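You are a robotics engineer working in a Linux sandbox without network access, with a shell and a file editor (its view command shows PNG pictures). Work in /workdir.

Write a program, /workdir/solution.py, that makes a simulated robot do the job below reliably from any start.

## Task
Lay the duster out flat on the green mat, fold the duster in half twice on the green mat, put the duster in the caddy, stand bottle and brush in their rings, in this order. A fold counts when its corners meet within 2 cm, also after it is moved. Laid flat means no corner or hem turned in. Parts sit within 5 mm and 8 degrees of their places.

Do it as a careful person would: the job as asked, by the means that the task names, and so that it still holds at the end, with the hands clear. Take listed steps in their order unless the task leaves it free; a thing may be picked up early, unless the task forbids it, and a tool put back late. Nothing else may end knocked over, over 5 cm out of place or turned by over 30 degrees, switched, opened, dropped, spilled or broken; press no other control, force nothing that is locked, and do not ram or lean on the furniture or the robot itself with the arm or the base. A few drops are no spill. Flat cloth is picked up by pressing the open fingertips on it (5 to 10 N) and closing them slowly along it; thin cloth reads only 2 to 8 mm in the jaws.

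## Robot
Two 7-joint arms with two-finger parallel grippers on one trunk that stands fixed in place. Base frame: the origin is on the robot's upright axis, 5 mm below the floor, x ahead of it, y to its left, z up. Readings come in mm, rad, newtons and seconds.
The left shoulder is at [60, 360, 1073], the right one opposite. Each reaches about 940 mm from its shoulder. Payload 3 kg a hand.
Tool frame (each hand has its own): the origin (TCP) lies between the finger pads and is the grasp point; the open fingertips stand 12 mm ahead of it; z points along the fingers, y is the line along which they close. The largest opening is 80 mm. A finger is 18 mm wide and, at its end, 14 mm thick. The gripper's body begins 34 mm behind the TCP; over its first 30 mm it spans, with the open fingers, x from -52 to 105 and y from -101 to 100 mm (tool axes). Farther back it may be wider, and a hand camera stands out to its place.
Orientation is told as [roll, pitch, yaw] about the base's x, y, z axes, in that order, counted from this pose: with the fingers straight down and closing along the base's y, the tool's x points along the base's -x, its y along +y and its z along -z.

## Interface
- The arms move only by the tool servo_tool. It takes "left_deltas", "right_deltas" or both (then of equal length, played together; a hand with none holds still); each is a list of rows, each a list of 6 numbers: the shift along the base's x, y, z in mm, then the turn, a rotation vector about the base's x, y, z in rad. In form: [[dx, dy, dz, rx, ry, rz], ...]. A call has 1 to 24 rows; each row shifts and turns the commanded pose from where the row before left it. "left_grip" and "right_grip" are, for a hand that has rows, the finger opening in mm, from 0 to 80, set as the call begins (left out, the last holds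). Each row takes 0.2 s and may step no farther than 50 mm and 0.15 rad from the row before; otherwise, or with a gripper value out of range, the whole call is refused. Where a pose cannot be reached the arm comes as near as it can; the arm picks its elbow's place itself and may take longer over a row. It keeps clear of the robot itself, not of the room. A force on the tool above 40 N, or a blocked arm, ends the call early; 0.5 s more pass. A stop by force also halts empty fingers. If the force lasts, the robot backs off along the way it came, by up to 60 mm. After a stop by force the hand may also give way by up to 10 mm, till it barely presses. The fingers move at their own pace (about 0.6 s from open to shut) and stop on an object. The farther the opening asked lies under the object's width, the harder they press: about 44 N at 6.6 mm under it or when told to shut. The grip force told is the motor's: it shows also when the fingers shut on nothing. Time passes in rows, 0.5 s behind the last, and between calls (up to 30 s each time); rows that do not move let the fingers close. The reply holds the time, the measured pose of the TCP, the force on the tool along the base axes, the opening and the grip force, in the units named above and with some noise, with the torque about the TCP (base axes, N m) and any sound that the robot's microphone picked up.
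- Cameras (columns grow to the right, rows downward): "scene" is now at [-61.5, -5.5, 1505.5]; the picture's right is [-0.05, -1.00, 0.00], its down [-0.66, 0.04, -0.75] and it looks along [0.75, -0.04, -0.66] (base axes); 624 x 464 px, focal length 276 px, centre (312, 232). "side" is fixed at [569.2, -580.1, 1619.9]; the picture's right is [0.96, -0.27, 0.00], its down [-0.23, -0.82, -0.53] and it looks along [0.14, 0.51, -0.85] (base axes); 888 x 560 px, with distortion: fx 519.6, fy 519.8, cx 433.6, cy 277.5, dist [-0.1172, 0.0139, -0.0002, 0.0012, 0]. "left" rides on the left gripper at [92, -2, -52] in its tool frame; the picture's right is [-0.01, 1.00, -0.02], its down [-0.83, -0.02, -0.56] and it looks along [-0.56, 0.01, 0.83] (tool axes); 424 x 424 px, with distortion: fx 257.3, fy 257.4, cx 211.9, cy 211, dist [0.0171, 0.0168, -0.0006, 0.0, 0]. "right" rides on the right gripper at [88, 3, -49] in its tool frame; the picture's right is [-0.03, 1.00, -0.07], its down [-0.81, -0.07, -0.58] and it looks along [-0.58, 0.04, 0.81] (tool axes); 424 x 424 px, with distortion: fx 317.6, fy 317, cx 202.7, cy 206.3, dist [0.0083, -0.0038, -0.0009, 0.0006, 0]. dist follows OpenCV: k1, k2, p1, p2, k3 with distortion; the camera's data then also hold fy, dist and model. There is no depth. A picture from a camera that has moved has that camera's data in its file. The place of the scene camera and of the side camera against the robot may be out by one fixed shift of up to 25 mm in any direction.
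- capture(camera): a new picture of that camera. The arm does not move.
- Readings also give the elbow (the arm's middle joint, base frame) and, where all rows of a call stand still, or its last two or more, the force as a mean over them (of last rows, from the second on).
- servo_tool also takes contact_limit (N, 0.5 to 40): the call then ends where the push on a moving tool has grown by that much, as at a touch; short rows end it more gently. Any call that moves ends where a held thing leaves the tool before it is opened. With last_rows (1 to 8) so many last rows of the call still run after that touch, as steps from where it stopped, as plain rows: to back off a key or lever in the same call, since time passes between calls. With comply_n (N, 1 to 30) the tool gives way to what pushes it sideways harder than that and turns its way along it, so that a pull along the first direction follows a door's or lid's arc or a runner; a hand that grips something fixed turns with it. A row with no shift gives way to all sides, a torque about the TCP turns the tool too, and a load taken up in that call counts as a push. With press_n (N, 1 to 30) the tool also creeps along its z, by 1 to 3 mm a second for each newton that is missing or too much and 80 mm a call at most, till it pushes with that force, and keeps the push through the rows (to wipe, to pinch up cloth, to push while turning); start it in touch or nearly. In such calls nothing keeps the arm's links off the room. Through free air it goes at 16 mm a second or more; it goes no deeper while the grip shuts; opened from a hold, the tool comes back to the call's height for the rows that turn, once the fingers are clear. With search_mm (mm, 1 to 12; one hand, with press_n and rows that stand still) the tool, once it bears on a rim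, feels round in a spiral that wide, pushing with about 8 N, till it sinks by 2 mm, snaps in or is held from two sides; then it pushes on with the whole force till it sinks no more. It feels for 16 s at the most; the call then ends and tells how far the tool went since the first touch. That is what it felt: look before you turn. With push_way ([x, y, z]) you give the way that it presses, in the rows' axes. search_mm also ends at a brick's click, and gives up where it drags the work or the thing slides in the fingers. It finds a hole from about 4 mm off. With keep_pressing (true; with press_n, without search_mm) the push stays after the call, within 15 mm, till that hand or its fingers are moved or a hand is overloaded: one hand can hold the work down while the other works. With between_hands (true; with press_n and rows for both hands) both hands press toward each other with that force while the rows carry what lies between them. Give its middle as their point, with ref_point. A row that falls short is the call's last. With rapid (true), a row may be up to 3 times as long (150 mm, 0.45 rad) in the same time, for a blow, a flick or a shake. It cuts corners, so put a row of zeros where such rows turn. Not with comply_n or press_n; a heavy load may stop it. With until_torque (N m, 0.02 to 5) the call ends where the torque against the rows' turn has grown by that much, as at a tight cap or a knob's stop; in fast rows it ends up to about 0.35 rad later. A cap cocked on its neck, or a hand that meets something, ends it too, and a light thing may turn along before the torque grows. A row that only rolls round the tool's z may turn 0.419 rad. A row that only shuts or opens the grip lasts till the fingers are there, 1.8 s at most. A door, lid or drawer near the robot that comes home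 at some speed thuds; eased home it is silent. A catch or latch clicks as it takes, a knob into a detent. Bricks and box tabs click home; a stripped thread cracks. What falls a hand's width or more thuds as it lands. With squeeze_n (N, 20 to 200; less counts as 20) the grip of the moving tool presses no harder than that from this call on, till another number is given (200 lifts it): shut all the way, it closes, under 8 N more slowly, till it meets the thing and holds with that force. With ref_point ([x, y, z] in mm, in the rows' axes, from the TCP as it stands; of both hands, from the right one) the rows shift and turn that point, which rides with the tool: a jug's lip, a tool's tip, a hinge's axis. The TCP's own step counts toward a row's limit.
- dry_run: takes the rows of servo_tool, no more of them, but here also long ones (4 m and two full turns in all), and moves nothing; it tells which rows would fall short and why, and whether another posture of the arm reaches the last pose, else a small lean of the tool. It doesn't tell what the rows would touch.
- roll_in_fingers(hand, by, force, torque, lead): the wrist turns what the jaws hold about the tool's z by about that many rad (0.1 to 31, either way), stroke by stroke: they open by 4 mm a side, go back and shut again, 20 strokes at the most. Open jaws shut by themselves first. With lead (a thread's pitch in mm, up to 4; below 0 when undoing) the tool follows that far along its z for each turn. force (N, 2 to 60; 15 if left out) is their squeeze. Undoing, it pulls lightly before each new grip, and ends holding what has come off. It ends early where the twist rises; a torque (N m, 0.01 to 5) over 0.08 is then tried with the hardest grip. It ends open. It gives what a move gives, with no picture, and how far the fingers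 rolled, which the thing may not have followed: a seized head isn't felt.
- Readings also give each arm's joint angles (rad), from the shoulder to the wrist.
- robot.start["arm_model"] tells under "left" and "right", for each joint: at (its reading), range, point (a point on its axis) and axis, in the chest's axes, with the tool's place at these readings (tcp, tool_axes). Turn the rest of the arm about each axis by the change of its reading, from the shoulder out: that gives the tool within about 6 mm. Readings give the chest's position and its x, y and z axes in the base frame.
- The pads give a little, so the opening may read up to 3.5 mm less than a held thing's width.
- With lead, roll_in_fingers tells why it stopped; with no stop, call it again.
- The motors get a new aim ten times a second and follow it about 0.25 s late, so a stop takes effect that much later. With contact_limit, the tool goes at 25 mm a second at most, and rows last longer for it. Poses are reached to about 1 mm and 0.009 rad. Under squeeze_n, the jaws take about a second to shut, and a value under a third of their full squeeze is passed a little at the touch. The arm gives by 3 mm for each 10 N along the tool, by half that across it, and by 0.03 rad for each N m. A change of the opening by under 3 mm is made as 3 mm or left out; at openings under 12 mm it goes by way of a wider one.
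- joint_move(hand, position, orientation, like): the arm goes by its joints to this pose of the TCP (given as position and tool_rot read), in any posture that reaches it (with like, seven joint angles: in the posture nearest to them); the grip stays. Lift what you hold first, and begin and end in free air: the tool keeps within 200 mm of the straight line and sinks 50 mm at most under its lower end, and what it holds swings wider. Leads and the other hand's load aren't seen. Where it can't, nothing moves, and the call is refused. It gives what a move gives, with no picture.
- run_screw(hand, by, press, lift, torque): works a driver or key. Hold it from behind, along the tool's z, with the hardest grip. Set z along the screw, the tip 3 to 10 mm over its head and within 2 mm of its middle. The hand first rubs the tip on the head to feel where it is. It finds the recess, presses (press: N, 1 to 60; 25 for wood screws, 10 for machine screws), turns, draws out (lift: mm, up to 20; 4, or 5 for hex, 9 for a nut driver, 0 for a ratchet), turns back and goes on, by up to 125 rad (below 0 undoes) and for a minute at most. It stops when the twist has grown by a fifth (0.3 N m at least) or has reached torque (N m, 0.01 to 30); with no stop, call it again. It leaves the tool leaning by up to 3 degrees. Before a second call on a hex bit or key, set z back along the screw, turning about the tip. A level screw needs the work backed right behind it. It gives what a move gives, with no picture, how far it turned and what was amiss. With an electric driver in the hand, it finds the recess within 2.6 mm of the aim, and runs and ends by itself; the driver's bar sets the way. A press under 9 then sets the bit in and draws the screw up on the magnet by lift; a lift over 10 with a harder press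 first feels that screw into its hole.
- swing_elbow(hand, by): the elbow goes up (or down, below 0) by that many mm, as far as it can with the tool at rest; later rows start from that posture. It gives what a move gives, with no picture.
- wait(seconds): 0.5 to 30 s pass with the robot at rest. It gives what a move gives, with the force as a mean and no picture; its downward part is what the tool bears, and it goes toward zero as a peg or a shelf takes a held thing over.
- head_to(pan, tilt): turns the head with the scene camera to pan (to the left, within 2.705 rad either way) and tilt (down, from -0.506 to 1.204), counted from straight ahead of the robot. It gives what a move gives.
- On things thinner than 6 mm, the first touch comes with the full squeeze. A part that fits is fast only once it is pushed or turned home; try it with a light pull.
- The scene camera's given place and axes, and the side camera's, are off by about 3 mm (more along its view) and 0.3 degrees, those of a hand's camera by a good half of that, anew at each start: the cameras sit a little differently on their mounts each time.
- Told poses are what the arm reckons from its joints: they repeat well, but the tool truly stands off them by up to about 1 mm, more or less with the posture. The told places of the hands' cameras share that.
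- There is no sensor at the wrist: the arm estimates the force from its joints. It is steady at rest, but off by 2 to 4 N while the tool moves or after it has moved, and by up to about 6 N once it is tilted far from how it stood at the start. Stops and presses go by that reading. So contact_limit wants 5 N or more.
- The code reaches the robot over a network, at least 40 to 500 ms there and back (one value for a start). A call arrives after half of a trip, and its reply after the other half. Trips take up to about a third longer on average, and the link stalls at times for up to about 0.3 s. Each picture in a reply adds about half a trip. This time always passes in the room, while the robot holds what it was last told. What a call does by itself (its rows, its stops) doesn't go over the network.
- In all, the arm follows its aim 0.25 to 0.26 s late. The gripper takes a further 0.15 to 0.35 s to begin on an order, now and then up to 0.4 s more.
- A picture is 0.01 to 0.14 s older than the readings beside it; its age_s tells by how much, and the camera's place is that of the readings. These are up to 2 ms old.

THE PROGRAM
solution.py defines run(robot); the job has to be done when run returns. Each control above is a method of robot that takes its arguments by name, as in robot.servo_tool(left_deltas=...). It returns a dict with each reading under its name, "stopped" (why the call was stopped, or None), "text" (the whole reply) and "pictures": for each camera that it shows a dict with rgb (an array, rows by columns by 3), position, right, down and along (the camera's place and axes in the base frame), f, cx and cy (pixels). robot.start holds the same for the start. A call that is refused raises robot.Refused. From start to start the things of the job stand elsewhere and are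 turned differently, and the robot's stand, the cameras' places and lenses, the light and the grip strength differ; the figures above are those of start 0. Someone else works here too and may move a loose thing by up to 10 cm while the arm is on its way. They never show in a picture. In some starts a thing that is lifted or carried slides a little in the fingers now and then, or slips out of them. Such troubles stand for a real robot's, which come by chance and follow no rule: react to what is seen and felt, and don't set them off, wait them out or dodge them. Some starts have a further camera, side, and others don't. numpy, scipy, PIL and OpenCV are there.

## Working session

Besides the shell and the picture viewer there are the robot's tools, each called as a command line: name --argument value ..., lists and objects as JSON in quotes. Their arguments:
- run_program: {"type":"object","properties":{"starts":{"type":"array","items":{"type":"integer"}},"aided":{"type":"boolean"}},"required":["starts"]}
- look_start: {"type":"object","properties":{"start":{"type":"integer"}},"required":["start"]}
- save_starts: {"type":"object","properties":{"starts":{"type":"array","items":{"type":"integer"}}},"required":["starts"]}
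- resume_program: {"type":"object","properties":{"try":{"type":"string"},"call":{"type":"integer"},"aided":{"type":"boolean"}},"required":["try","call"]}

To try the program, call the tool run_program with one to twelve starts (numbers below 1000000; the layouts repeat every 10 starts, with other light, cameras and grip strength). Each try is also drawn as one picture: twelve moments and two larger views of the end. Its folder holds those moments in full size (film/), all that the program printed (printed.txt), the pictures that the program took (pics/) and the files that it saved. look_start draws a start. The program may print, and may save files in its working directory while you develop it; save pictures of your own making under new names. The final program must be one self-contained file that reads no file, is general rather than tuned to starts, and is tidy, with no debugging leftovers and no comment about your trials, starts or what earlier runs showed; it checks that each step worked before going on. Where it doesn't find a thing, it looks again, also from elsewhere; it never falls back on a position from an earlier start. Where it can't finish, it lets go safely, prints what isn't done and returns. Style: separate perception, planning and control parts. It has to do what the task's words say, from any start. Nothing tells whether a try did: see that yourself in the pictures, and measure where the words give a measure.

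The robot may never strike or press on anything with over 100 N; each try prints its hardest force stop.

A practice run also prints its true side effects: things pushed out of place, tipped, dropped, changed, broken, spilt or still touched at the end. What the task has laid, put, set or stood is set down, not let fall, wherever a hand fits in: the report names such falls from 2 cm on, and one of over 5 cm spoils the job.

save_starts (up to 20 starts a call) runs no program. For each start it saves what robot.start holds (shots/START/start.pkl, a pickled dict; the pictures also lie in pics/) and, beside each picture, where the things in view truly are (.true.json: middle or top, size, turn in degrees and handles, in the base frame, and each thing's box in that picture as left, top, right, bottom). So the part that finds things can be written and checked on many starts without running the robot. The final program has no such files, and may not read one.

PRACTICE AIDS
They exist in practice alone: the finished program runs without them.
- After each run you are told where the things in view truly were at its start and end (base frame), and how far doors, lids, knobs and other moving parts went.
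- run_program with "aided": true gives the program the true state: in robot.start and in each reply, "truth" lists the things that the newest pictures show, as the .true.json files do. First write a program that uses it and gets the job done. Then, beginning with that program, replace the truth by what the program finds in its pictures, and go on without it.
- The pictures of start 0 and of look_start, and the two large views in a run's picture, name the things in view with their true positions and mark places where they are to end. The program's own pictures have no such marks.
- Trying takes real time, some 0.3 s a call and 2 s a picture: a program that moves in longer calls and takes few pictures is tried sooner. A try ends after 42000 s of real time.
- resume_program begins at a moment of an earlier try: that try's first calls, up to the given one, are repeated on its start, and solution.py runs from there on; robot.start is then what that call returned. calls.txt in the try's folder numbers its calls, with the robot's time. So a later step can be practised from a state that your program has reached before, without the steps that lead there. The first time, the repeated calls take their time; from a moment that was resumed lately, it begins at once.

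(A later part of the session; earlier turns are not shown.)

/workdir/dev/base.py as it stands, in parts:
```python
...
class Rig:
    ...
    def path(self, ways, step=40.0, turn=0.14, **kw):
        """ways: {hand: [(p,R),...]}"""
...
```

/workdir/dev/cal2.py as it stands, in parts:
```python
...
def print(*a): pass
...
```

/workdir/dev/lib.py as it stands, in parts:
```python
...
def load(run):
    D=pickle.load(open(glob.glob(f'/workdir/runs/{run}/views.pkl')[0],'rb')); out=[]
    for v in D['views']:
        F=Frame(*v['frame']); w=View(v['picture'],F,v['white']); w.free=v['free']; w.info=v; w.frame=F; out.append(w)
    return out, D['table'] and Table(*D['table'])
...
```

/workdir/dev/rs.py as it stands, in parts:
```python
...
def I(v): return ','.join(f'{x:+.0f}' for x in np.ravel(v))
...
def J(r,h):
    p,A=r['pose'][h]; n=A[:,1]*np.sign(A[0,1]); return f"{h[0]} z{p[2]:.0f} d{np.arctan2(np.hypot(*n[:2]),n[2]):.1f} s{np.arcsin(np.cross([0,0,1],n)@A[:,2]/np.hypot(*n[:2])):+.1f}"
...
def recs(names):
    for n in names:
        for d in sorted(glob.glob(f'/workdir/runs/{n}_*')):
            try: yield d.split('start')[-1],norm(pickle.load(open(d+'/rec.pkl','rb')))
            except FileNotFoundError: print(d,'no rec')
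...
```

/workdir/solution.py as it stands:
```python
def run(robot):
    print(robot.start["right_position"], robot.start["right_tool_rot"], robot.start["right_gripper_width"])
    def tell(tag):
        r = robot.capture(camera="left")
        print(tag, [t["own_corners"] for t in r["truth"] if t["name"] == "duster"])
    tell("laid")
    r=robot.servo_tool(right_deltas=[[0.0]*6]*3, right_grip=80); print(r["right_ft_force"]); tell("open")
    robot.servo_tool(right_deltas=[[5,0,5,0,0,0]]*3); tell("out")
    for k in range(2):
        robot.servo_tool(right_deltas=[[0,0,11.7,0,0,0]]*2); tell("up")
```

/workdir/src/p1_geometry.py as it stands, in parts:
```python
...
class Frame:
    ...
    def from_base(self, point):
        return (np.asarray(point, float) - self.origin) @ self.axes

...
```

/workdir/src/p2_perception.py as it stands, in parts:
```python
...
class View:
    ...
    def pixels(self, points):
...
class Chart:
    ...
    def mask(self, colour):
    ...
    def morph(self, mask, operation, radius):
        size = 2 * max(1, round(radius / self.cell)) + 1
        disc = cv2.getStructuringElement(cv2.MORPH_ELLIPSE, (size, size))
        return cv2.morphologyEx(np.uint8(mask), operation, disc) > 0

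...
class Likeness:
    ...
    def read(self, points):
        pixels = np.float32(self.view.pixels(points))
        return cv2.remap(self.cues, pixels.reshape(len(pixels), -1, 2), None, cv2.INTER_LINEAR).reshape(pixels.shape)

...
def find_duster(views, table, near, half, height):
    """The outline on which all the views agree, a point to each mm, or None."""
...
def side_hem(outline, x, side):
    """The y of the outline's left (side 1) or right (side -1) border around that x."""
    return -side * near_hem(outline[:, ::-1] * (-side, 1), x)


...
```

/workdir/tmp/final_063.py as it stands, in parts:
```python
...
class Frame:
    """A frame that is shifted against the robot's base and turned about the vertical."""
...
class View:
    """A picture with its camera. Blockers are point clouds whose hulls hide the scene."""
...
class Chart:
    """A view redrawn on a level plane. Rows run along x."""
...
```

```bash
cd /workdir && python tmp/r1.py 057 062; python tmp/r1.py 052 057 062 | head -16
```

```text
19
mean near-mean far gap sd [3.6 3.2]
miss                         [106.66, 1.86] loo sd 4.10 max 10.4
true bottom                  [-125.49, 1.92] loo sd 4.51 max 10.1
true far both                [-150.7, 0.8, 1.31] loo sd 3.87 max 8.9
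miss+held@miss               [108.86, 1.03, 0.05, -0.81] loo sd 4.01 max 9.2
miss+held3@miss              [107.5, 0.93, -0.14, -0.83] loo sd 3.66 max 7.1
miss+held3@rel               [117.39, 1.02, -0.99, -0.31] loo sd 3.24 max 7.0
true far+held3@rel           [-45.6, 0.46, 0.88, -0.97, -0.23] loo sd 2.65 max 6.2
miss                         [0.17, 0.56] loo sd 3.86 max 10.7
true bottom                  [-42.04, 0.75] loo sd 3.42 max 10.3
true far both                [-47.14, 0.33, 0.5] loo sd 3.23 max 8.8
miss+held@miss               [43.33, 0.51, -0.77, -0.16] loo sd 3.39 max 8.1
miss+held3@miss              [31.99, 0.48, -0.56, -0.18] loo sd 4.06 max 10.0
miss+held3@rel               [42.46, 0.51, -0.76, -0.2] loo sd 4.05 max 9.5
true far+held3@rel           [19.76, 0.53, 0.22, -1.13, -0.15] loo sd 2.20 max 4.8
mean near-bottom gap sd [3.7 3.7]
miss                         [103.64, 1.99] loo sd 3.82 max 10.2
true bottom                  [-150.58, 2.11] loo sd 3.87 max 9.9
true far both                [-162.47, 0.38, 1.82] loo sd 3.96 max 9.3
miss+held@miss               [105.76, 1.19, 0.07, -0.79] loo sd 3.63 max 7.7
miss+held3@miss              [103.4, 1.2, -0.06, -0.72] loo sd 3.37 max 7.1
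miss+held3@rel               [113.33, 1.26, -0.88, -0.27] loo sd 3.51 max 8.5
true far+held3@rel           [-49.75, 0.01, 1.35, -0.97, -0.28] loo sd 2.72 max 6.5
miss                         [-0.53, 0.7] loo sd 3.28 max 8.3
true bottom                  [-50.86, 0.89] loo sd 2.87 max 6.1
true far both                [-49.1, -0.11, 0.98] loo sd 3.11 max 8.4
miss+held@miss               [31.8, 0.63, -0.6, 0.01] loo sd 2.98 max 7.3
miss+held3@miss              [53.81, 0.52, -0.97, -0.15] loo sd 2.76 max 5.8
miss+held3@rel               [59.11, 0.61, -1.07, -0.18] loo sd 2.67 max 5.8
true far+held3@rel           [15.26, 0.06, 0.73, -1.09, -0.17] loo sd 2.18 max 4.4
29
mean near-mean far gap sd [5.1 6.9]
miss                         [97.19, 0.76] loo sd 7.22 max 14.6
true bottom                  [-72.07, 1.45] loo sd 5.47 max 14.0
true far both                [-85.19, 0.72, 0.8] loo sd 5.14 max 13.4
miss+held@miss               [108.51, 0.04, -0.01, -1.49] loo sd 4.04 max 9.2
miss+held3@miss              [107.26, 0.11, -0.31, -1.32] loo sd 3.68 max 7.4
miss+held3@rel               [116.95, 0.45, -1.21, -0.49] loo sd 3.26 max 7.0
true far+held3@rel           [4.29, 0.26, 0.64, -0.88, -0.45] loo sd 2.30 max 4.7
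miss                         [1.0, 0.46] loo sd 4.67 max 15.3
true bottom                  [-31.93, 0.58] loo sd 4.59 max 17.0
true far both                [-38.9, 0.37, 0.33] loo sd 4.32 max 15.3
miss+held@miss               [49.16, 0.44, -0.88, -0.13] loo sd 3.35 max 7.3
miss+held3@miss              [37.44, 0.42, -0.66, -0.22] loo sd 3.95 max 10.1
miss+held3@rel               [36.65, 0.46, -0.66, -0.18] loo sd 3.86 max 10.6
true far+held3@rel           [1.95, 0.53, 0.2, -0.79, -0.08] loo sd 2.45 max 6.6
```

```bash
cd /workdir && cat > tmp/g1.py <<'E'
import sys; sys.path[:0]=['/workdir/dev','/workdir/tmp']
from final_063 import *
from rs import *
def mk(v):
    F=Frame(*v['frame']); V=View(v['picture'],F,v['white']); V.free=v['free']; return V,F
ims=[]
for s,r in list(recs(['062']))[:4]:
    W=pickle.load(open(f'/workdir/runs/062_start{s}/views.pkl','rb')); row=[]
    for k in (r['scoop1']['view']-1,r['miss1']['view']-2,r['miss1']['view']-1,r['fold2']['view']-1):
        V,F=mk(W['views'][k]); c=Chart(V,np.zeros(2),np.array([250,240]),0.,1.25); im=np.uint8((c.rgb/V.white*230).clip(0,255)); im[~c.seen]=0; row.append(im[::-1,::-1,::-1])
    ims.append(np.hstack(row))
cv2.imwrite('/workdir/tmp/a.png',np.vstack(ims[:3]))
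E
python tmp/g1.py
```

```text
Traceback (most recent call last):
  File "/workdir/tmp/g1.py", line 10, in <module>
    V,F=mk(W['views'][k]); c=Chart(V,np.zeros(2),np.array([250,240]),0.,1.25); im=np.uint8((c.rgb/V.white*230).clip(0,255)); im[~c.seen]=0; row.append(im[::-1,::-1,::-1])
                                                                                            ^^^^^
AttributeError: 'Chart' object has no attribute 'rgb'
```

View /workdir/tmp/a.png

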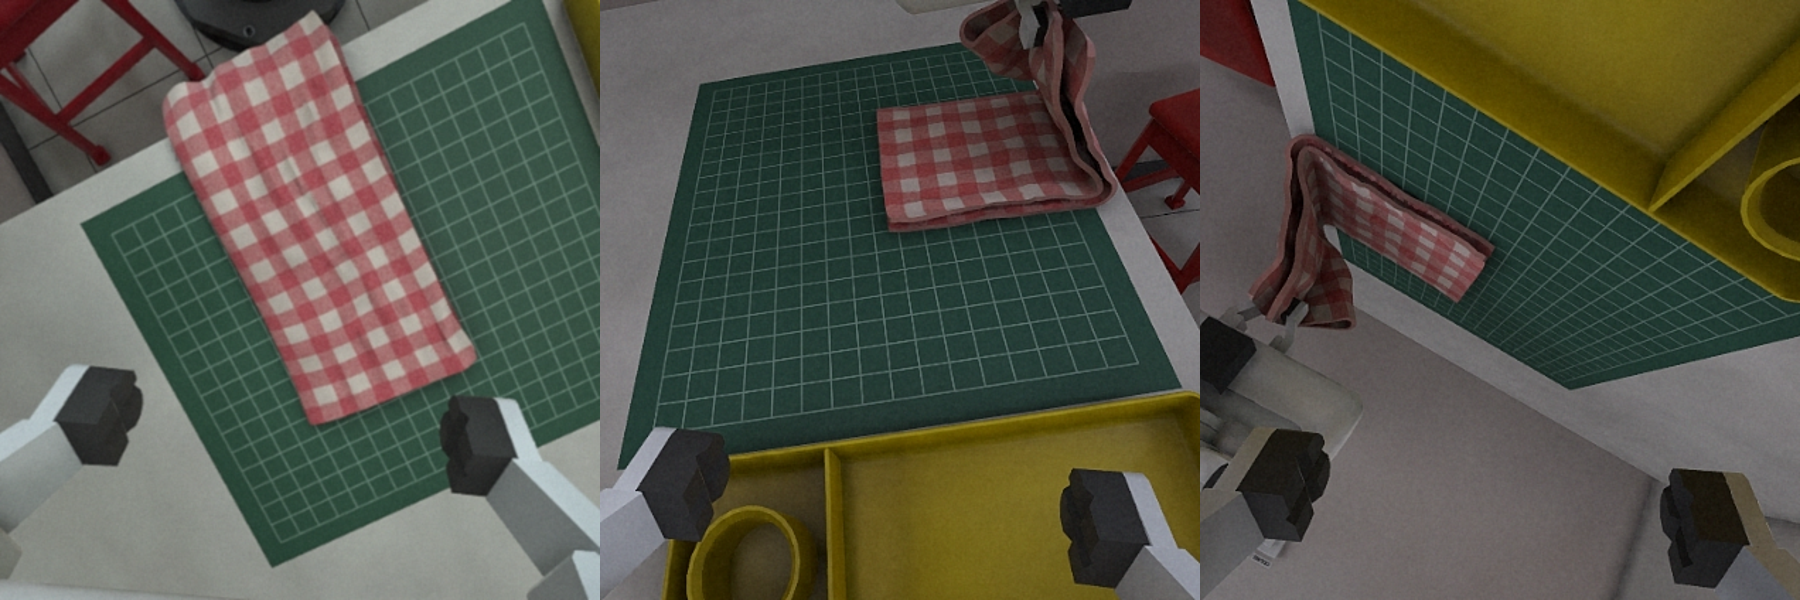

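```bash
cd /workdir && sed -i "s#^from final_063 import \*#exec(open('/workdir/dev/lib.py').read())#" tmp/g1.py && python tmp/g1.py
```

```text
(no output)
```

View /workdir/tmp/a.png

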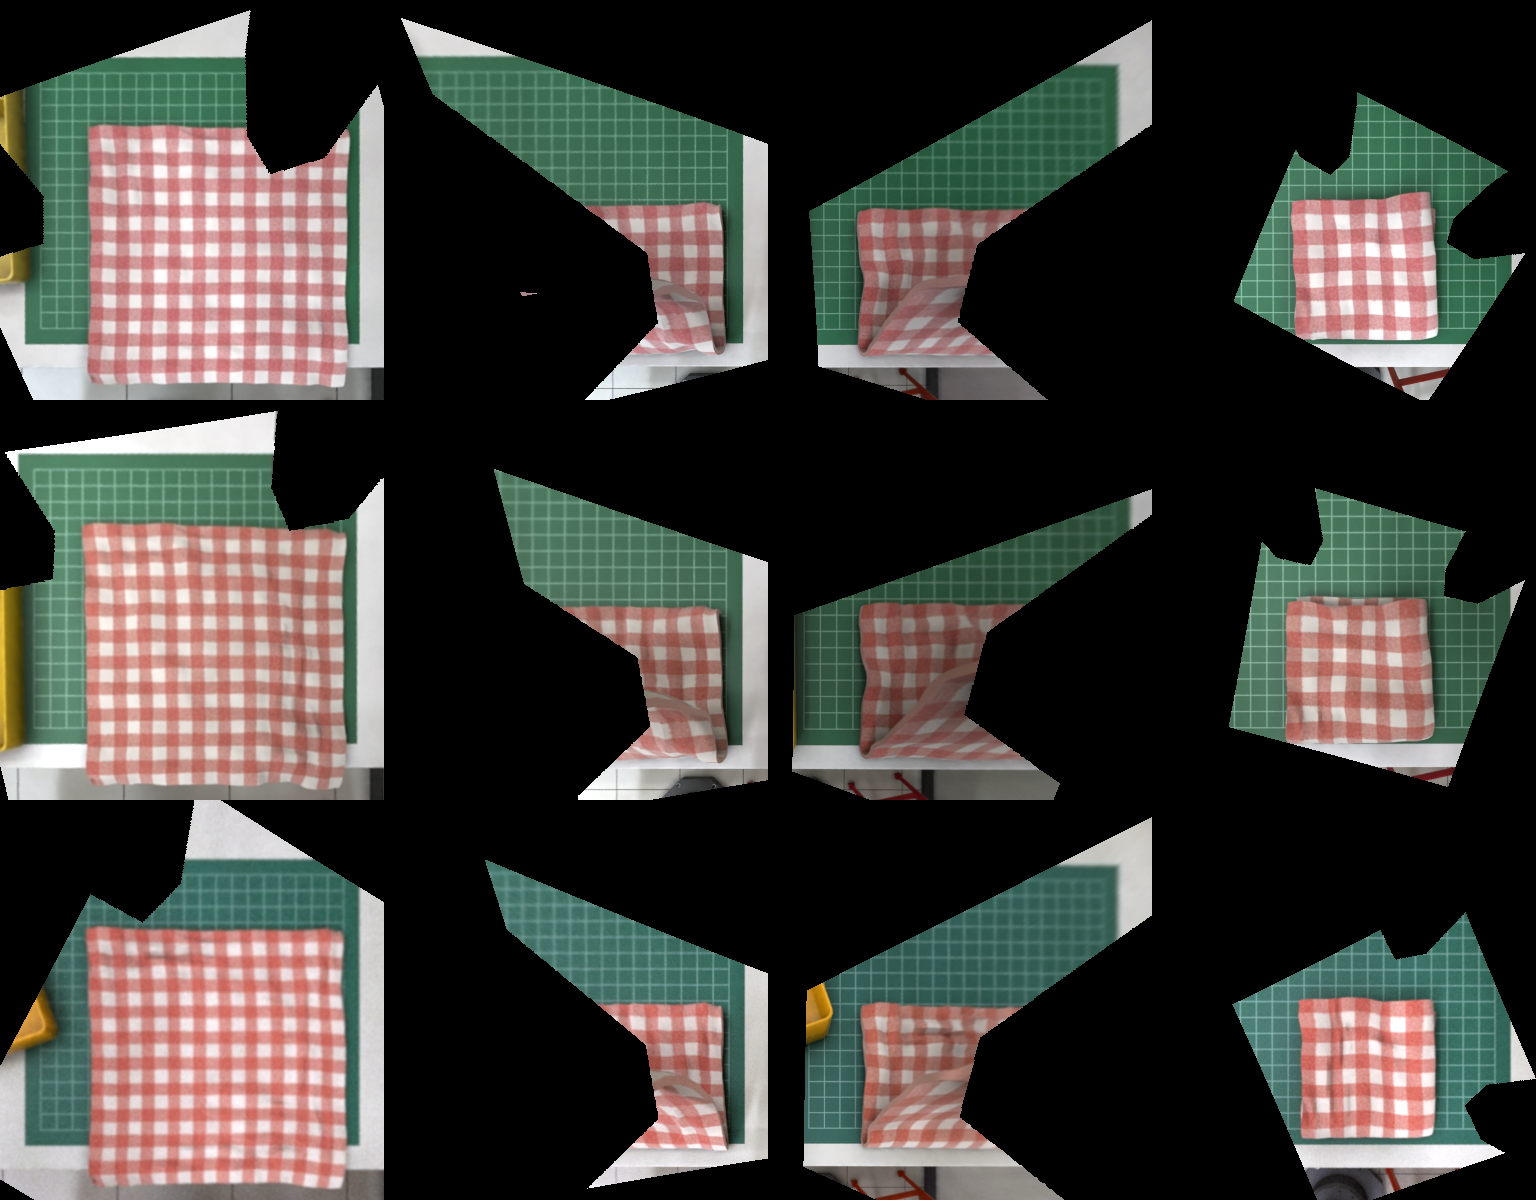

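```bash
cd /workdir && cat > tmp/g2.py <<'E'
import sys; sys.path[:0]=['/workdir/dev','/workdir/tmp']
exec(open('/workdir/dev/lib.py').read())
from rs import *
def mk(v):
    F=Frame(*v['frame']); V=View(v['picture'],F,v['white']); V.free=v['free']; return V,F
def phase(V,table,near,half):
    c=Chart(V,near,half,0.); m=c.morph(c.morph(c.mask('green'),cv2.MORPH_CLOSE,3),cv2.MORPH_ERODE,8)&(np.abs(c.grid)<table.mat_half-12).all(2)
    L=c.light-cv2.GaussianBlur(c.light,(0,0),3); z=(L[m,None]*np.exp(2j*np.pi*(c.grid[m]-(0,10))/20)).mean(0)
    return np.angle(z)*20/2/np.pi
def fit(name,X,y):
    X=np.c_[np.ones(len(y)),X]; c=np.linalg.lstsq(X,y,rcond=None)[0]; H=np.diag(X@np.linalg.pinv(X)); r=(X@c-y)/(1-H)
    print(f'{name:28s}',c.round(2).tolist(),'loo sd %.2f max %.1f'%(r.std(),np.abs(r).max()))
D=[]
for run in ['053','056','057','062']:
  for s,r in recs([run]):
    if 'fold1' not in r or s=='171': continue
    W=pickle.load(open(f'/workdir/runs/{run}_start{s}/views.pkl','rb')); v=W['views'][r['scoop1']['view']-1]; V,F=mk(v); table=Table(*W['table'])
    C=F.from_base(np.array(v['truth']['duster']['own_corners'])); C=C[[int((C[:,:2]@d).argmax()) for d in ((-1,-1),(1,-1),(1,1),(-1,1))]]
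    hm=lambda k:np.mean([r[k]['pose'][h][0][1] for h in HANDS]); n=lambda C:C[[0,3],1].mean(); f=lambda C:C[[1,2],1].mean()
    o=find_duster([V],table,C[:,:2].mean(0),280.,LAYER); sh=lambda x:np.mean([side_hem(o,table.edge+x,k) for k in (1,-1)])
    M=r['miss1']; seen=np.mean([M['seen'][h][1] for h in HANDS]); mt=v['truth']['green mat_top']; mat=F.from_base(mt['top'])
    ph=[phase(mk(W['views'][M['view']-2+i])[0],table,M['seen'][W['views'][M['view']-2+i]['camera']],70.)[1] for i in (0,1)]
    d=dict(s=int(s),pre=n(C)-hm('scoop1'),p0=phase(V,table,C[:,:2].mean(0),260.)[1],mat=mat[1],farerr=f(M['C'])-seen,p1=np.mean(ph),miss=seen-hm('miss1'),need=hm('release1')-hm('miss1')-n(r['fold1']['C'])+f(r['fold1']['C']),**{f'h{x}':sh(x)-hm('scoop1') for x in (-12,5,45,100)})
    D.append(d); print(np.array(list(d.values())))
pickle.dump(D,open('/workdir/tmp/g2.pkl','wb'))
g={k:np.array([d[k] for d in D]) for k in D[0]}; globals().update(g); print({k:round(v.std(),2) for k,v in g.items()})
fit('pre~phase',p0-mat,pre); fit('far~phase',p1-mat,farerr)
fit('miss',miss,need); fit('miss,dphase',np.c_[miss,p0-p1],need); fit('miss,p0,p1',np.c_[miss,p0,p1],need); fit('miss,pre',np.c_[miss,pre],need); fit('all',np.c_[miss,p0-p1,g['h45'],g['h-12']],need)
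E
python tmp/g2.py
```

```text
[160.    0.5  -1.2   0.2   0.4   0.8  -1.3  -2.2   0.1   0.1  -0.8  -0.8]
[161.   -1.4   3.8   1.4   0.2   0.6   2.2   6.8   0.6   0.6  -1.9  -0.9]
[162.    3.7  -1.8  -0.1  -1.5   1.2   2.    0.4  -0.4  -0.4  -2.4  -3.9]
[163.   -1.7   0.6   0.9   5.3  -0.9  -0.9   5.2  -0.3  -0.3   2.2   3.7]
[164.    3.4  -3.1   0.7  -0.1   1.3  18.8  15.7   0.5   0.5   1.5   3.5]
[165.    0.9  -2.2  -0.7   1.    1.7   3.7   5.3   0.1   0.1   1.1   1.6]
[166.   -0.9   1.7   1.5  -0.2   2.5   3.1   5.   -0.6  -0.6  -1.6  -0.6]
[167.    1.    0.1   0.4   0.4   1.4   3.8   1.6   0.3   0.3   0.2  -0.1]
[168.    3.2  -1.9   0.8   0.8  -0.2   5.    3.4  -0.4  -0.4  -0.9  -0.4]
[169.   -0.2  -1.7  -1.    0.8  -0.6   5.8   7.2  -0.6  -0.6   0.4  -0.1]
[170.   -2.   -1.1  -0.2  -0.5   1.2   3.    4.6   0.1   0.1   0.1   0.6]
[172.    0.8  -3.1  -0.2  -1.3   2.1   7.    4.7   0.4   0.4   0.4   2.9]
[174.    0.6  -1.2  -2.2  -0.7  -0.8   0.1   0.1   0.5   0.3   0.8   0.9]
[175.    2.8   0.2   1.3   2.1   2.3  -2.3  -4.8   0.3   0.3   1.3  -0.2]
[176.    3.   -3.2   2.9  -0.1   3.2   3.2  -1.9  -0.5  -0.3   2.2   1.7]
[177.   -1.6   0.7  -0.7  -1.1   1.6   1.1   3.6   0.2   0.2  -0.8  -1.3]
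[178.    1.3  -0.7  -0.1   0.9  -0.2   2.8   3.5   0.4   0.4  -1.1  -1.1]
[179.    0.7  -3.3  -3.    1.4  -2.2   7.3   9.5  -0.4  -0.4  -0.9   1.1]
[203.   -1.1   0.5  -0.2  -0.2   3.9  -1.5  -2.   -0.2  -0.2  -0.7   0.3]
[180.   -0.1   0.3   2.    0.9   1.5   1.9   3.6   0.9   0.9  -0.1  -0.6]
[181.    2.1  -0.8   1.    0.4  -0.1   3.    0.7  -0.   -0.   -2.5  -2.6]
[182.    3.9  -2.5  -0.4   1.   -0.5   5.2   4.1   0.3   0.2  -1.3  -0.4]
[183.   -0.4   0.2   0.2   2.3   2.3  -0.7   0.8   0.    0.    0.5   2. ]
[184.    2.2  -0.5   2.3   3.    0.1   4.6   5.   -0.6  -0.6  -1.6  -1.1]
[185.   -1.1  -1.2  -1.4   2.6   0.4   7.3  11.3  -0.6  -0.6  -1.2   0.9]
[186.    2.2  -0.2   2.5   0.5   2.2   6.1   6.2  -0.2  -0.2  -1.8  -0.8]
[187.   -0.9   2.6  -0.2   0.5   0.7   8.4  10.5  -0.5  -0.5  -2.5  -0.5]
[189.    3.6  -3.    0.7   1.1   1.1  -2.2  -6.    0.2   0.2   0.7   0.2]
[188.    0.9  -1.4  -0.1  -0.1   0.5   3.6   1.4   0.5   0.5  -1.   -0.6]
[190.   -2.9   5.7   1.5   0.9   2.6   1.9   7.4  -0.3  -0.3  -1.8   0.2]
[191.   -0.9  -0.9  -1.3   0.3  -0.9   1.6   2.8  -0.2  -0.2  -1.6  -1.7]
[192.    0.8   0.1   1.6  -1.    2.6   1.6   0.8   0.8   0.8   1.5   1.8]
[193.   -4.6   1.7  -1.9   1.    1.4  -3.7   0.6   0.5   0.5   0.    1.5]
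[194.    4.1  -2.4  -1.3   1.3  -1.8   5.8   3.8  -0.   -0.   -1.5  -1. ]
[195.    2.2  -1.7  -1.2   2.4   0.2   3.4   3.5   0.6   0.6  -0.9  -0.4]
[196.    1.8   0.5   2.4   0.6   2.3   0.6   0.5  -0.2  -0.2  -1.7  -1.5]
[197.   -0.2   1.1   1.8   1.4   1.8   5.1   6.1  -0.2  -0.2  -1.3  -1.1]
[199.   -0.   -4.7  -3.9   1.1  -3.8  -7.   -5.7  -0.2  -0.2   0.1   1.1]
{'s': 11.94, 'pre': 2.02, 'p0': 2.04, 'mat': 1.53, 'farerr': 1.28, 'p1': 1.56, 'miss': 4.19, 'need': 4.48, 'h-12': 0.42, 'h5': 0.41, 'h45': 1.27, 'h100': 1.55}
pre~phase                    [0.07, -0.78] loo sd 1.36 max 3.2
far~phase                    [0.99, -0.38] loo sd 1.27 max 4.1
miss                         [0.69, 0.89] loo sd 2.62 max 5.6
miss,dphase                  [1.85, 0.96, 0.94] loo sd 1.81 max 4.1
miss,p0,p1                   [1.76, 0.97, 0.99, -0.8] loo sd 1.83 max 4.2
miss,pre                     [0.95, 1.04, -1.02] loo sd 1.63 max 3.7
all                          [2.24, 0.98, 1.07, 0.48, -0.98] loo sd 1.81 max 4.0
```

```bash
cd /workdir && sed -n '1,/^D=\[\]/p' tmp/g2.py > tmp/g3.py && cat >> tmp/g3.py <<'E'
E=[]
for run in ['053','056','057','062']+sys.argv[1:]:
  for s,r in recs([run]):
    if 'fold2' not in r or s=='171': continue
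    W=pickle.load(open(f'/workdir/runs/{run}_start{s}/views.pkl','rb')); table=Table(*W['table']); VV=W['views']
    v=VV[r['scoop1']['view']-1]; V,F=mk(v); mat=F.from_base(v['truth']['green mat_top']['top'])[:2]; p0=phase(V,table,np.array([-80,-35.]),260.)
    M=r['miss1']
    for k,(h,n,f) in enumerate((('right',0,1),('left',3,2))):
        w=[x for x in VV[M['view']-2:M['view']] if x['camera']==h][0]; p1=phase(mk(w)[0],table,M['seen'][h],70.)
        z,dip=(float(x[1:]) for x in J(r['release1'],h).split()[1:3]); early=.35*9*round((z-28)/9)+21*(1.9-dip)
        D.append(dict(s=int(s),k=k,early=early,p0=p0[0],p1=p1[0],mat=mat[0],err=M['seen'][h][0]-M['C'][f,0],hem=M['hems'][k],miss=M['misses'][k][0],other=M['misses'][1-k][0],need=r['release1']['pose'][h][0][0]+early-M['pose'][h][0][0]-100-r['fold1']['C'][n,0]+r['fold1']['C'][f,0]))
    if run<'057': continue
    M=r['miss2']; h='right'; Fc=r['fold2']['C']; v=VV[r['scoop2']['view']-1]; V,F=mk(v)
    E.append(dict(s=int(s),mat=mat,p0=phase(V,table,np.array([-110,50.]),100.),low=phase(mk(VV[M['view']-1])[0],table,M['seen']['left'],70.),steep=phase(mk(VV[M['view']-2])[0],table,M['seen']['left'],70.),miss=M['misses'][0],err=M['seen']['left']-M['C'][1,:2],edge=r['edge2']['err'],yaw=r['edge2']['yaw'],
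        need=(r['release2']['pose'][h][0]-M['pose'][h][0]-Fc[[2,3]].mean(0)+.7*Fc[1]+.3*Fc[0])[:2]+(21*(1.9-float(J(r['release2'],h).split()[2][1:]))-99,0)))
pickle.dump((D,E),open('/workdir/tmp/g3.pkl','wb'))
E
python tmp/g3.py; cat > tmp/g4.py <<'E'
import pickle,numpy as np
np.set_printoptions(precision=1,suppress=True,linewidth=200)
D,E=pickle.load(open('/workdir/tmp/g3.pkl','rb'))
def fit(expr):
    X=np.c_[np.ones(len(need)),eval('np.c_['+expr+']')]; c=np.linalg.lstsq(X,need,rcond=None)[0]; H=np.diag(X@np.linalg.pinv(X)); r=(X@c-need)/(1-H)
    print(f'  {expr:28s}',c.round(2).tolist(),'loo sd %.2f max %.1f'%(r.std(),np.abs(r).max()))
for kk in (0,1):
    globals().update({k:np.array([d[k] for d in D if d['k']==kk]) for k in D[0]}); print('fold 1 x',('right','left')[kk],len(need),'err sd',err.std().round(1),(p1-mat).std().round(1),mat.std().round(1))
    for e in ('miss','miss,early','miss-err,early','miss,p1-mat,early','miss,p1,early','miss,p1,p0,hem,early','miss,other,early'): fit(e)
for ax in (0,1):
    globals().update({k:np.array([d[k][ax] if np.ndim(d[k]) else d[k] for d in E]) for k in E[0]}); print('fold 2','xy'[ax],len(need),'err sd',err.std().round(1),(low-mat).std().round(1),(steep-mat).std().round(1),(p0-mat).std().round(1))
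    for e in ('miss','miss-err','miss,low-mat','miss,low','miss,steep','miss,p0-steep','miss,p0-low','miss,edge','miss,yaw','miss,p0-steep,yaw'): fit(e)
E
python tmp/g4.py
```

```text
fold 1 x right 38 err sd 1.7 2.3 1.6
  miss                         [-0.78, 1.27] loo sd 4.35 max 9.4
  miss,early                   [-0.78, 1.27, 0.0] loo sd 4.35 max 9.4
  miss-err,early               [6.31, 1.42, 0.0] loo sd 4.26 max 10.9
  miss,p1-mat,early            [-1.0, 1.65, -0.94, 0.0] loo sd 4.23 max 9.1
  miss,p1,early                [-0.93, 1.36, -0.24, 0.0] loo sd 4.45 max 9.3
  miss,p1,p0,hem,early         [17.37, 1.28, -0.38, 0.2, 0.75, 0.0] loo sd 4.51 max 9.3
  miss,other,early             [-1.35, 1.51, -0.47, 0.0] loo sd 4.08 max 9.4
fold 1 x left 38 err sd 2.3 2.1 1.6
  miss                         [-2.84, 1.2] loo sd 2.97 max 7.5
  miss,early                   [-3.52, 1.21, 0.07] loo sd 3.04 max 7.6
  miss-err,early               [1.2, 1.28, 0.11] loo sd 1.95 max 4.6
  miss,p1-mat,early            [-5.12, 1.36, -1.03, 0.1] loo sd 2.23 max 5.3
  miss,p1,early                [-5.85, 1.33, -0.68, 0.19] loo sd 2.38 max 5.7
  miss,p1,p0,hem,early         [-4.13, 1.31, -0.73, 0.12, 0.07, 0.19] loo sd 2.50 max 5.5
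  miss,other,early             [-3.5, 1.04, 0.32, 0.04] loo sd 2.95 max 6.1
fold 2 x 19 err sd 1.1 0.9 1.3 1.0
  miss                         [6.46, 1.91] loo sd 3.91 max 10.3
  miss-err                     [8.58, 2.14] loo sd 3.85 max 10.6
  miss,low-mat                 [5.95, 2.03, -0.78] loo sd 4.03 max 11.5
  miss,low                     [6.46, 1.94, -0.08] loo sd 4.02 max 10.4
  miss,steep                   [6.04, 1.86, 0.22] loo sd 4.07 max 10.2
  miss,p0-steep                [6.87, 1.93, 0.16] loo sd 4.11 max 10.3
  miss,p0-low                  [7.4, 2.06, 1.13] loo sd 3.73 max 9.7
  miss,edge                    [6.85, 1.84, 0.7] loo sd 3.97 max 10.4
  miss,yaw                     [6.82, 1.94, 14.38] loo sd 4.26 max 10.3
  miss,p0-steep,yaw            [7.14, 1.95, 0.15, 11.83] loo sd 4.53 max 10.6
fold 2 y 19 err sd 1.7 3.3 1.2 2.1
  miss                         [-0.11, 0.62] loo sd 3.47 max 8.9
  miss-err                     [1.06, 0.8] loo sd 2.86 max 8.0
  miss,low-mat                 [0.17, 0.55, -0.31] loo sd 3.63 max 8.3
  miss,low                     [0.25, 0.51, -0.39] loo sd 3.50 max 7.9
  miss,steep                   [-0.58, 0.65, -0.36] loo sd 3.45 max 8.7
  miss,p0-steep                [-1.79, 0.71, 1.14] loo sd 2.70 max 7.7
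  miss,p0-low                  [0.18, 0.51, 0.39] loo sd 3.34 max 7.3
  miss,edge                    [-2.03, 0.63, 0.56] loo sd 3.48 max 8.4
  miss,yaw                     [0.58, 0.49, 91.42] loo sd 3.53 max 8.3
  miss,p0-steep,yaw            [-1.49, 0.66, 1.09, 28.97] loo sd 2.84 max 7.9
```

```bash
cd /workdir && cat > tmp/g5.py <<'E'
import sys; sys.path[:0]=['/workdir/dev','/workdir/tmp']
exec(open('/workdir/dev/lib.py').read())
from rs import *
def mk(v):
    F=Frame(*v['frame']); V=View(v['picture'],F,v['white']); V.free=v['free']; return V,F
ims=[]
for run,ss in (('062',('190','196')),('057',('182','186'))):
 for s,r in recs([run]):
    if s not in ss: continue
    W=pickle.load(open(f'/workdir/runs/{run}_start{s}/views.pkl','rb')); row=[]
    for k in ('flat','scoop1','miss1','release1','fold1','edge2','miss2','fold2'): print(s,k,I(r[k]['C'][0]),'|',I(r[k]['C'][1]),'|',I(r[k]['pose']['right'][0]))
    for key,k in (('scoop1',1),('fold1',1),('edge2',1),('miss2',2),('miss2',1)):
        V,F=mk(W['views'][r[key]['view']-k]); im=np.uint8((V.picture['rgb']/V.white*220).clip(0,255))[...,::-1]; u,w=np.int32(V.pixels(r[key]['C'][0])); im=np.pad(im,((60,60),(60,60),(0,0)))[w+15:w+105,u+15:u+105]; row.append(cv2.resize(im,(300,300),interpolation=cv2.INTER_CUBIC))
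    ims.append(np.hstack(row))
cv2.imwrite('/workdir/tmp/a.png',np.vstack(ims))
E
python tmp/g5.py
```

```text
190 flat -170,-196,+3 | +137,-191,+3 | -12,-102,+329
190 scoop1 -216,-180,+40 | +74,-186,+3 | -201,-154,+38
190 miss1 -144,-188,+124 | -22,-182,+3 | -135,-161,+114
190 release1 -35,-196,+41 | -16,-183,+3 | -36,-167,+30
190 fold1 -19,-195,+28 | -16,-181,+3 | -33,-69,+254
190 edge2 +73,+39,+29 | +61,+41,+3 | -26,-67,+272
190 miss2 -12,+46,+29 | -22,+49,+3 | -135,-9,+122
190 fold2 -5,+48,+14 | -20,+49,+3 | -25,-41,+122
196 flat -171,-191,+2 | +141,-183,+2 | -25,-78,+374
196 scoop1 -219,-178,+41 | +78,-191,+2 | -200,-158,+38
196 miss1 -144,-185,+127 | -23,-189,+2 | -135,-163,+114
196 release1 -33,-193,+44 | -20,-188,+2 | -36,-169,+28
196 fold1 -14,-193,+22 | -20,-188,+2 | -46,-58,+290
196 edge2 +71,+44,+21 | +66,+38,+2 | -60,-79,+308
196 miss2 -21,+51,+21 | -26,+45,+2 | -135,-10,+121
196 fold2 -17,+52,+6 | -24,+45,+2 | -46,-58,+143
182 flat -164,-198,+3 | +140,-191,+3 | -8,-87,+277
182 scoop1 -210,-183,+37 | +83,-193,+3 | -199,-161,+38
182 miss1 -145,-188,+119 | -18,-186,+3 | -138,-164,+114
182 release1 -30,-192,+36 | -13,-187,+3 | -32,-166,+29
182 fold1 -14,-190,+25 | -13,-187,+3 | -44,-55,+213
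182 edge2 +76,+34,+24 | +75,+34,+3 | -37,-54,+227
182 miss2 -25,+47,+24 | -26,+47,+3 | -138,+2,+121
182 fold2 -21,+48,+10 | -25,+48,+3 | -40,-36,+94
186 flat -168,-188,+3 | +142,-178,+3 | -9,+23,+336
186 scoop1 -214,-180,+40 | +80,-188,+3 | -198,-156,+38
186 miss1 -142,-186,+125 | -18,-182,+3 | -133,-162,+113
186 release1 -34,-190,+41 | -12,-182,+3 | -38,-163,+28
186 fold1 -16,-188,+28 | -14,-182,+3 | -37,-66,+259
186 edge2 +76,+36,+29 | +72,+38,+3 | -29,-66,+278
186 miss2 -16,+36,+29 | -20,+40,+3 | -133,-5,+123
186 fold2 -10,+40,+8 | -18,+42,+3 | -37,-65,+124
```

View /workdir/tmp/a.png

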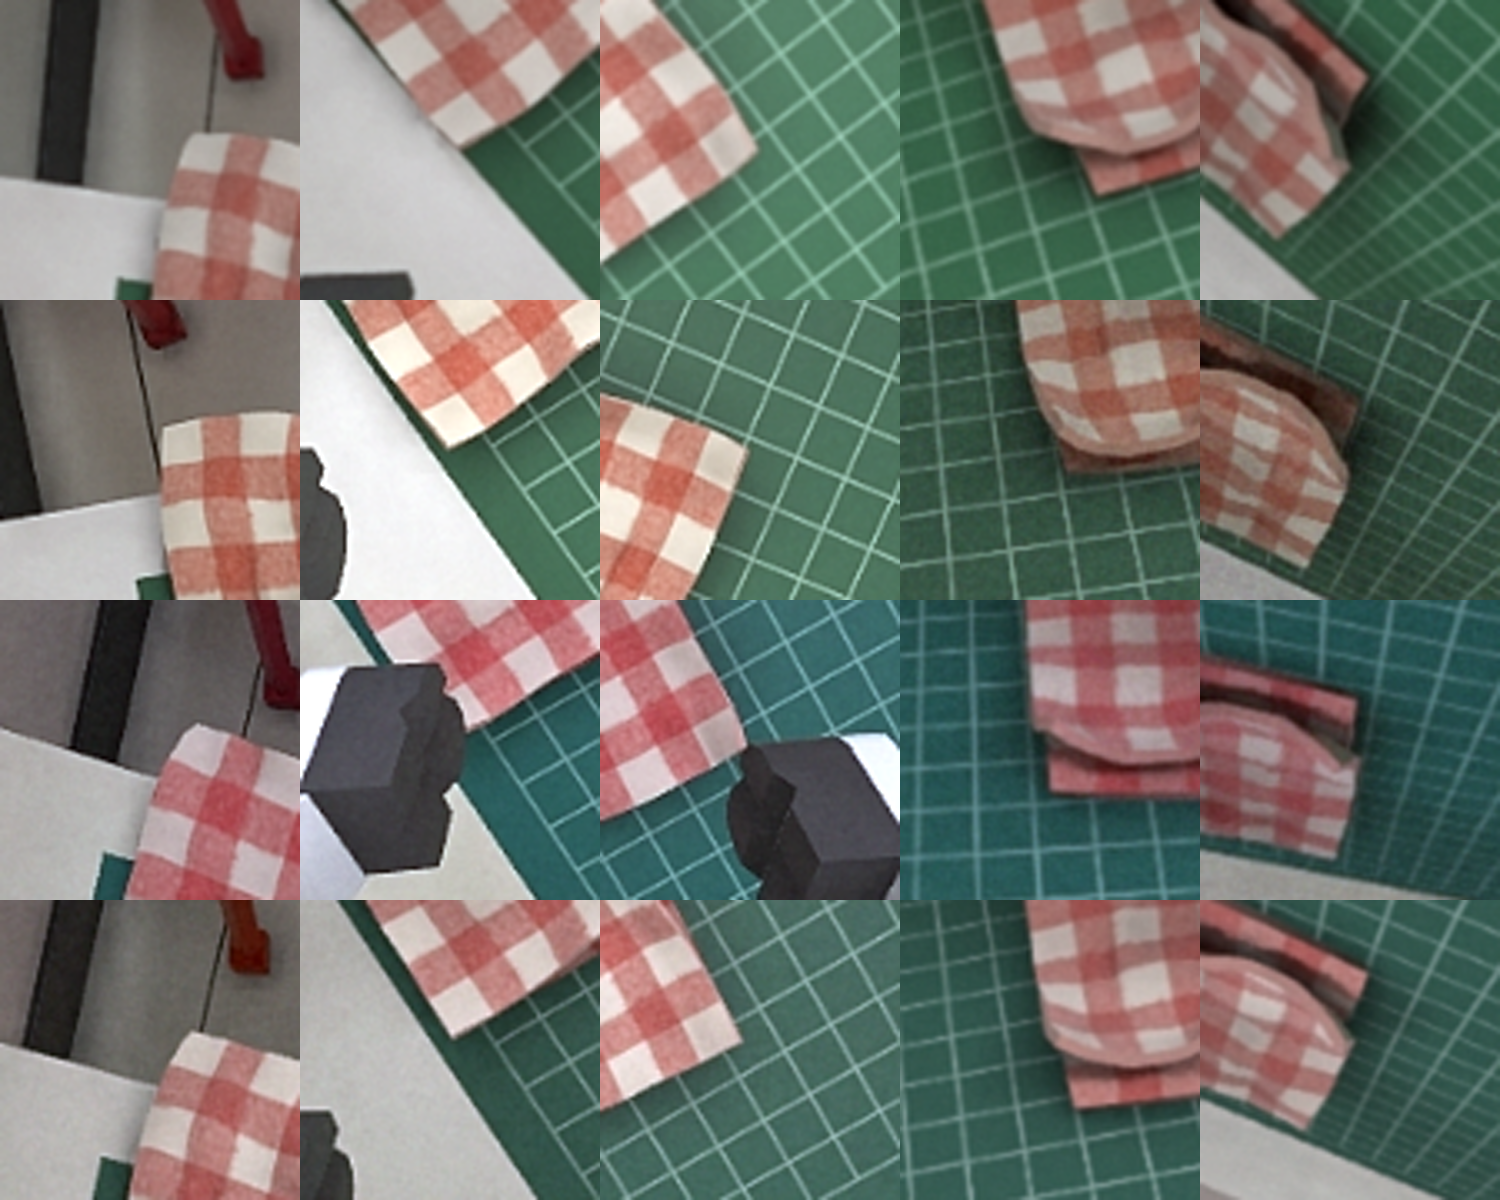

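```bash
cd /workdir && cat dev/x11.py | cut -c1-200; cat > tmp/g6.py <<'E'
import sys; sys.path[:0]=['/workdir/dev']
from rs import *
import collections
G=collections.defaultdict(list)
for run in '042 043 044 047 049 050 051 052 053 056 057 062'.split():
  for s,r in recs([run]):
    if 'fold1' not in r or 'release1' not in r or r['fold1']['C'] is None: continue
    for h,n,f in (('right',0,1),('left',3,2)):
        j=J(r['release1'],h).split(); G[h,j[2],'camL' if r['release1']['pose'][h][1][1,0]>0 else 'camR'].append(int(round(r['fold1']['C'][n,2]-r['fold1']['C'][f,2])))
        if h=='right': G['layout',int(s)%10,''].append(int(round(r['fold1']['C'][n,2]-r['fold1']['C'][f,2]))); G['run',run,''].append(int(round(r['fold1']['C'][n,2]-r['fold1']['C'][f,2])))
for k in sorted(G): print(k,sorted(G[k]))
E
python tmp/g6.py; grep -h "^FIRST_ARC\|^SHEET_INSET" runs/0{42,43,44,47,49,50,51,52,53}_start*5/solution.py
```

```text
def _run(robot):
    job = Job(robot); job.survey(); job.locate_parts(); rig = job.rig
    job.check_bay(); tell("before")
    for inset, force in ((40, 8), (18, 8), (8, 8), (18, 16)):
        C = own(); mid = rig.frame.from_base(_G["truth"]["duster"]["centre"])[:2]; c = C[:, :2].mean(0)
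        spot = c + inset * unit(mid - c)
        P = job.planner.with_things(caddy=job.planner.things["caddy"][:4])
        try: plan = best_plan(lambda hand: P.choose(hand, [(k, [raised(p, 16) for p in ps]) for k, ps in P.strokes(hand, [spot], [0], [(0, y) for y in COMPASS])], 0.0), HANDS)
        except Setback: log("no plan", inset); continue
        job.approach(plan, grip=0)
        rig.press_down({plan.hand: plan.poses[1]}, 25, force)
        rig.look(plan.hand); tell(f"pressed {inset} {force}")
        rig.rise([plan.hand], 80, step=10)
        rig.look(plan.hand); tell(f"after {inset} {force}")
    job.check_bay()
('layout', 0, '') [6, 6, 7, 7, 8, 10, 13, 18, 21, 25, 27]
('layout', 1, '') [7, 7, 7, 8, 9, 9, 10, 11, 11, 16, 16]
('layout', 2, '') [5, 11, 12, 12, 21, 21, 21, 22, 22, 24, 28]
('layout', 3, '') [6, 7, 7, 7, 7, 8, 8, 9, 10, 15, 17]
('layout', 4, '') [12, 12, 13, 15, 16, 19, 20, 22, 24, 25, 27]
('layout', 5, '') [3, 6, 6, 7, 7, 10, 11, 14, 16, 18, 19]
('layout', 6, '') [2, 7, 7, 8, 8, 8, 15, 16, 20, 21, 25]
('layout', 7, '') [7, 8, 8, 10, 11, 12, 12, 13, 15, 17, 21]
('layout', 8, '') [6, 9, 10, 12, 13, 14, 15, 17, 20, 21]
('layout', 9, '') [5, 6, 7, 7, 8, 8, 9, 20, 23, 27, 27]
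('left', 'd1.3', 'camL') [4, 4, 5, 5, 5, 5, 6, 6, 7, 7, 7, 7, 7, 7, 8, 8, 8, 8, 8, 8, 8, 8, 9, 9, 9, 9, 9, 9, 9, 9, 9, 9, 9, 10, 10, 11, 12, 15, 18]
('left', 'd1.5', 'camL') [6, 7, 7, 8, 8, 8, 8, 8, 9, 9, 9, 9, 10, 10, 10, 10, 10, 10, 10, 11, 11, 11, 11, 11, 11, 11, 11, 11, 11, 11, 11, 11, 12, 12, 12, 12, 12, 12]
('left', 'd1.6', 'camL') [6, 8]
('left', 'd1.7', 'camL') [7, 7, 8, 8, 9, 9, 9, 9, 9, 9, 10, 10, 10, 10, 10, 10, 10, 10, 11, 14]
('left', 'd1.9', 'camL') [5, 6, 7, 7, 8, 8, 8, 8, 9, 10]
('right', 'd1.6', 'camL') [10, 10]
('right', 'd1.6', 'camR') [8, 8, 10, 11, 25, 27, 27, 28]
('right', 'd1.7', 'camR') [7]
('right', 'd1.8', 'camL') [7]
('right', 'd1.9', 'camL') [3, 6, 6, 6, 6, 7, 7, 7, 7, 7, 7, 8, 8, 8, 9, 10, 11, 14, 15, 16, 16, 17, 18, 19, 21]
('right', 'd1.9', 'camR') [2, 5, 5, 6, 6, 6, 7, 7, 7, 7, 7, 7, 7, 7, 8, 8, 8, 8, 8, 8, 9, 9, 9, 9, 10, 10, 11, 11, 11, 12, 12, 12, 12, 12, 12, 12, 13, 13, 13, 13, 14, 15, 15, 15, 15, 16, 16, 16, 17, 17, 18, 19, 20, 20, 20, 20, 21, 21, 21, 21, 21, 21, 22, 22, 22, 23, 24, 24, 25, 25, 27, 27]
('run', '042', '') [6, 6, 7, 7, 8, 10, 20, 21, 21, 23]
('run', '044', '') [3, 7, 7, 7, 8, 13, 15, 16, 24, 27]
('run', '047', '') [7, 8, 8, 11, 14, 17, 18, 19, 21, 27]
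('run', '049', '') [8, 8, 10, 10, 10, 11, 25, 27, 27, 28]
('run', '050', '') [2, 8, 9, 9, 9, 10, 11, 12, 12, 12]
('run', '051', '') [5, 6, 7, 9, 11, 12, 12, 15, 18, 22]
('run', '052', '') [7, 7, 8, 8, 10, 13, 15, 21, 21, 24]
('run', '053', '') [6, 6, 6, 6, 7, 12, 16, 16, 20, 21]
('run', '056', '') [7, 7, 8, 8, 11, 12, 13, 17, 20, 22]
('run', '057', '') [7, 9, 15, 16, 16, 19, 21, 22, 25]
('run', '062', '') [5, 7, 7, 7, 13, 14, 15, 17, 20, 25]
FIRST_ARC = ((-292, 52, 0.85), (-258, 98, 1.1), (-195, 132, 1.3), (-128, 118, 1.5), (-62, 58, 1.55), (-18, 28, 1.9))
SHEET_INSET = 35.0
FIRST_ARC = ((-292, 52, 0.85), (-258, 98, 1.1), (-195, 132, 1.3), (-128, 118, 1.5), (-62, 58, 1.55), (-20, 28, 1.9))
SHEET_INSET = 35.0
FIRST_ARC = ((-292, 52, 0.85), (-258, 98, 1.1), (-195, 132, 1.3), (-128, 118, 1.5), (-62, 58, 1.55), (-20, 28, 1.9))
SHEET_INSET = 35.0
FIRST_ARC = ((-292, 52, 0.85), (-258, 98, 1.1), (-195, 132, 1.3), (-128, 118, 1.5), (-62, 58, 1.55), (-19, 28, 1.9))
SHEET_INSET = 35.0
FIRST_ARC = ((-292, 52, 0.85), (-258, 98, 1.1), (-195, 132, 1.3), (-128, 118, 1.5), (-66, 58, 1.55), (-30, 30, 1.65))
SHEET_INSET = 35.0
FIRST_ARC = ((-292, 52, 0.85), (-258, 98, 1.1), (-195, 132, 1.3), (-122, 114, 1.35), (-62, 58, 1.55), (-19, 28, 1.9))
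SHEET_INSET = 35.0
FIRST_ARC = ((-292, 52, 0.85), (-258, 98, 1.1), (-195, 132, 1.3), (-122, 114, 1.35), (-62, 58, 1.55), (-19, 28, 1.9))
SHEET_INSET = 35.0
FIRST_ARC = ((-292, 52, 0.85), (-258, 98, 1.1), (-195, 132, 1.3), (-122, 114, 1.35), (-44, 58, 1.55), (-24, 28, 1.9))
SHEET_INSET = 35.0
FIRST_ARC = ((-292, 52, 0.85), (-258, 98, 1.1), (-195, 132, 1.3), (-122, 114, 1.35), (-42, 58, 1.55), (-22, 28, 1.9))
SHEET_INSET = 35.0
```

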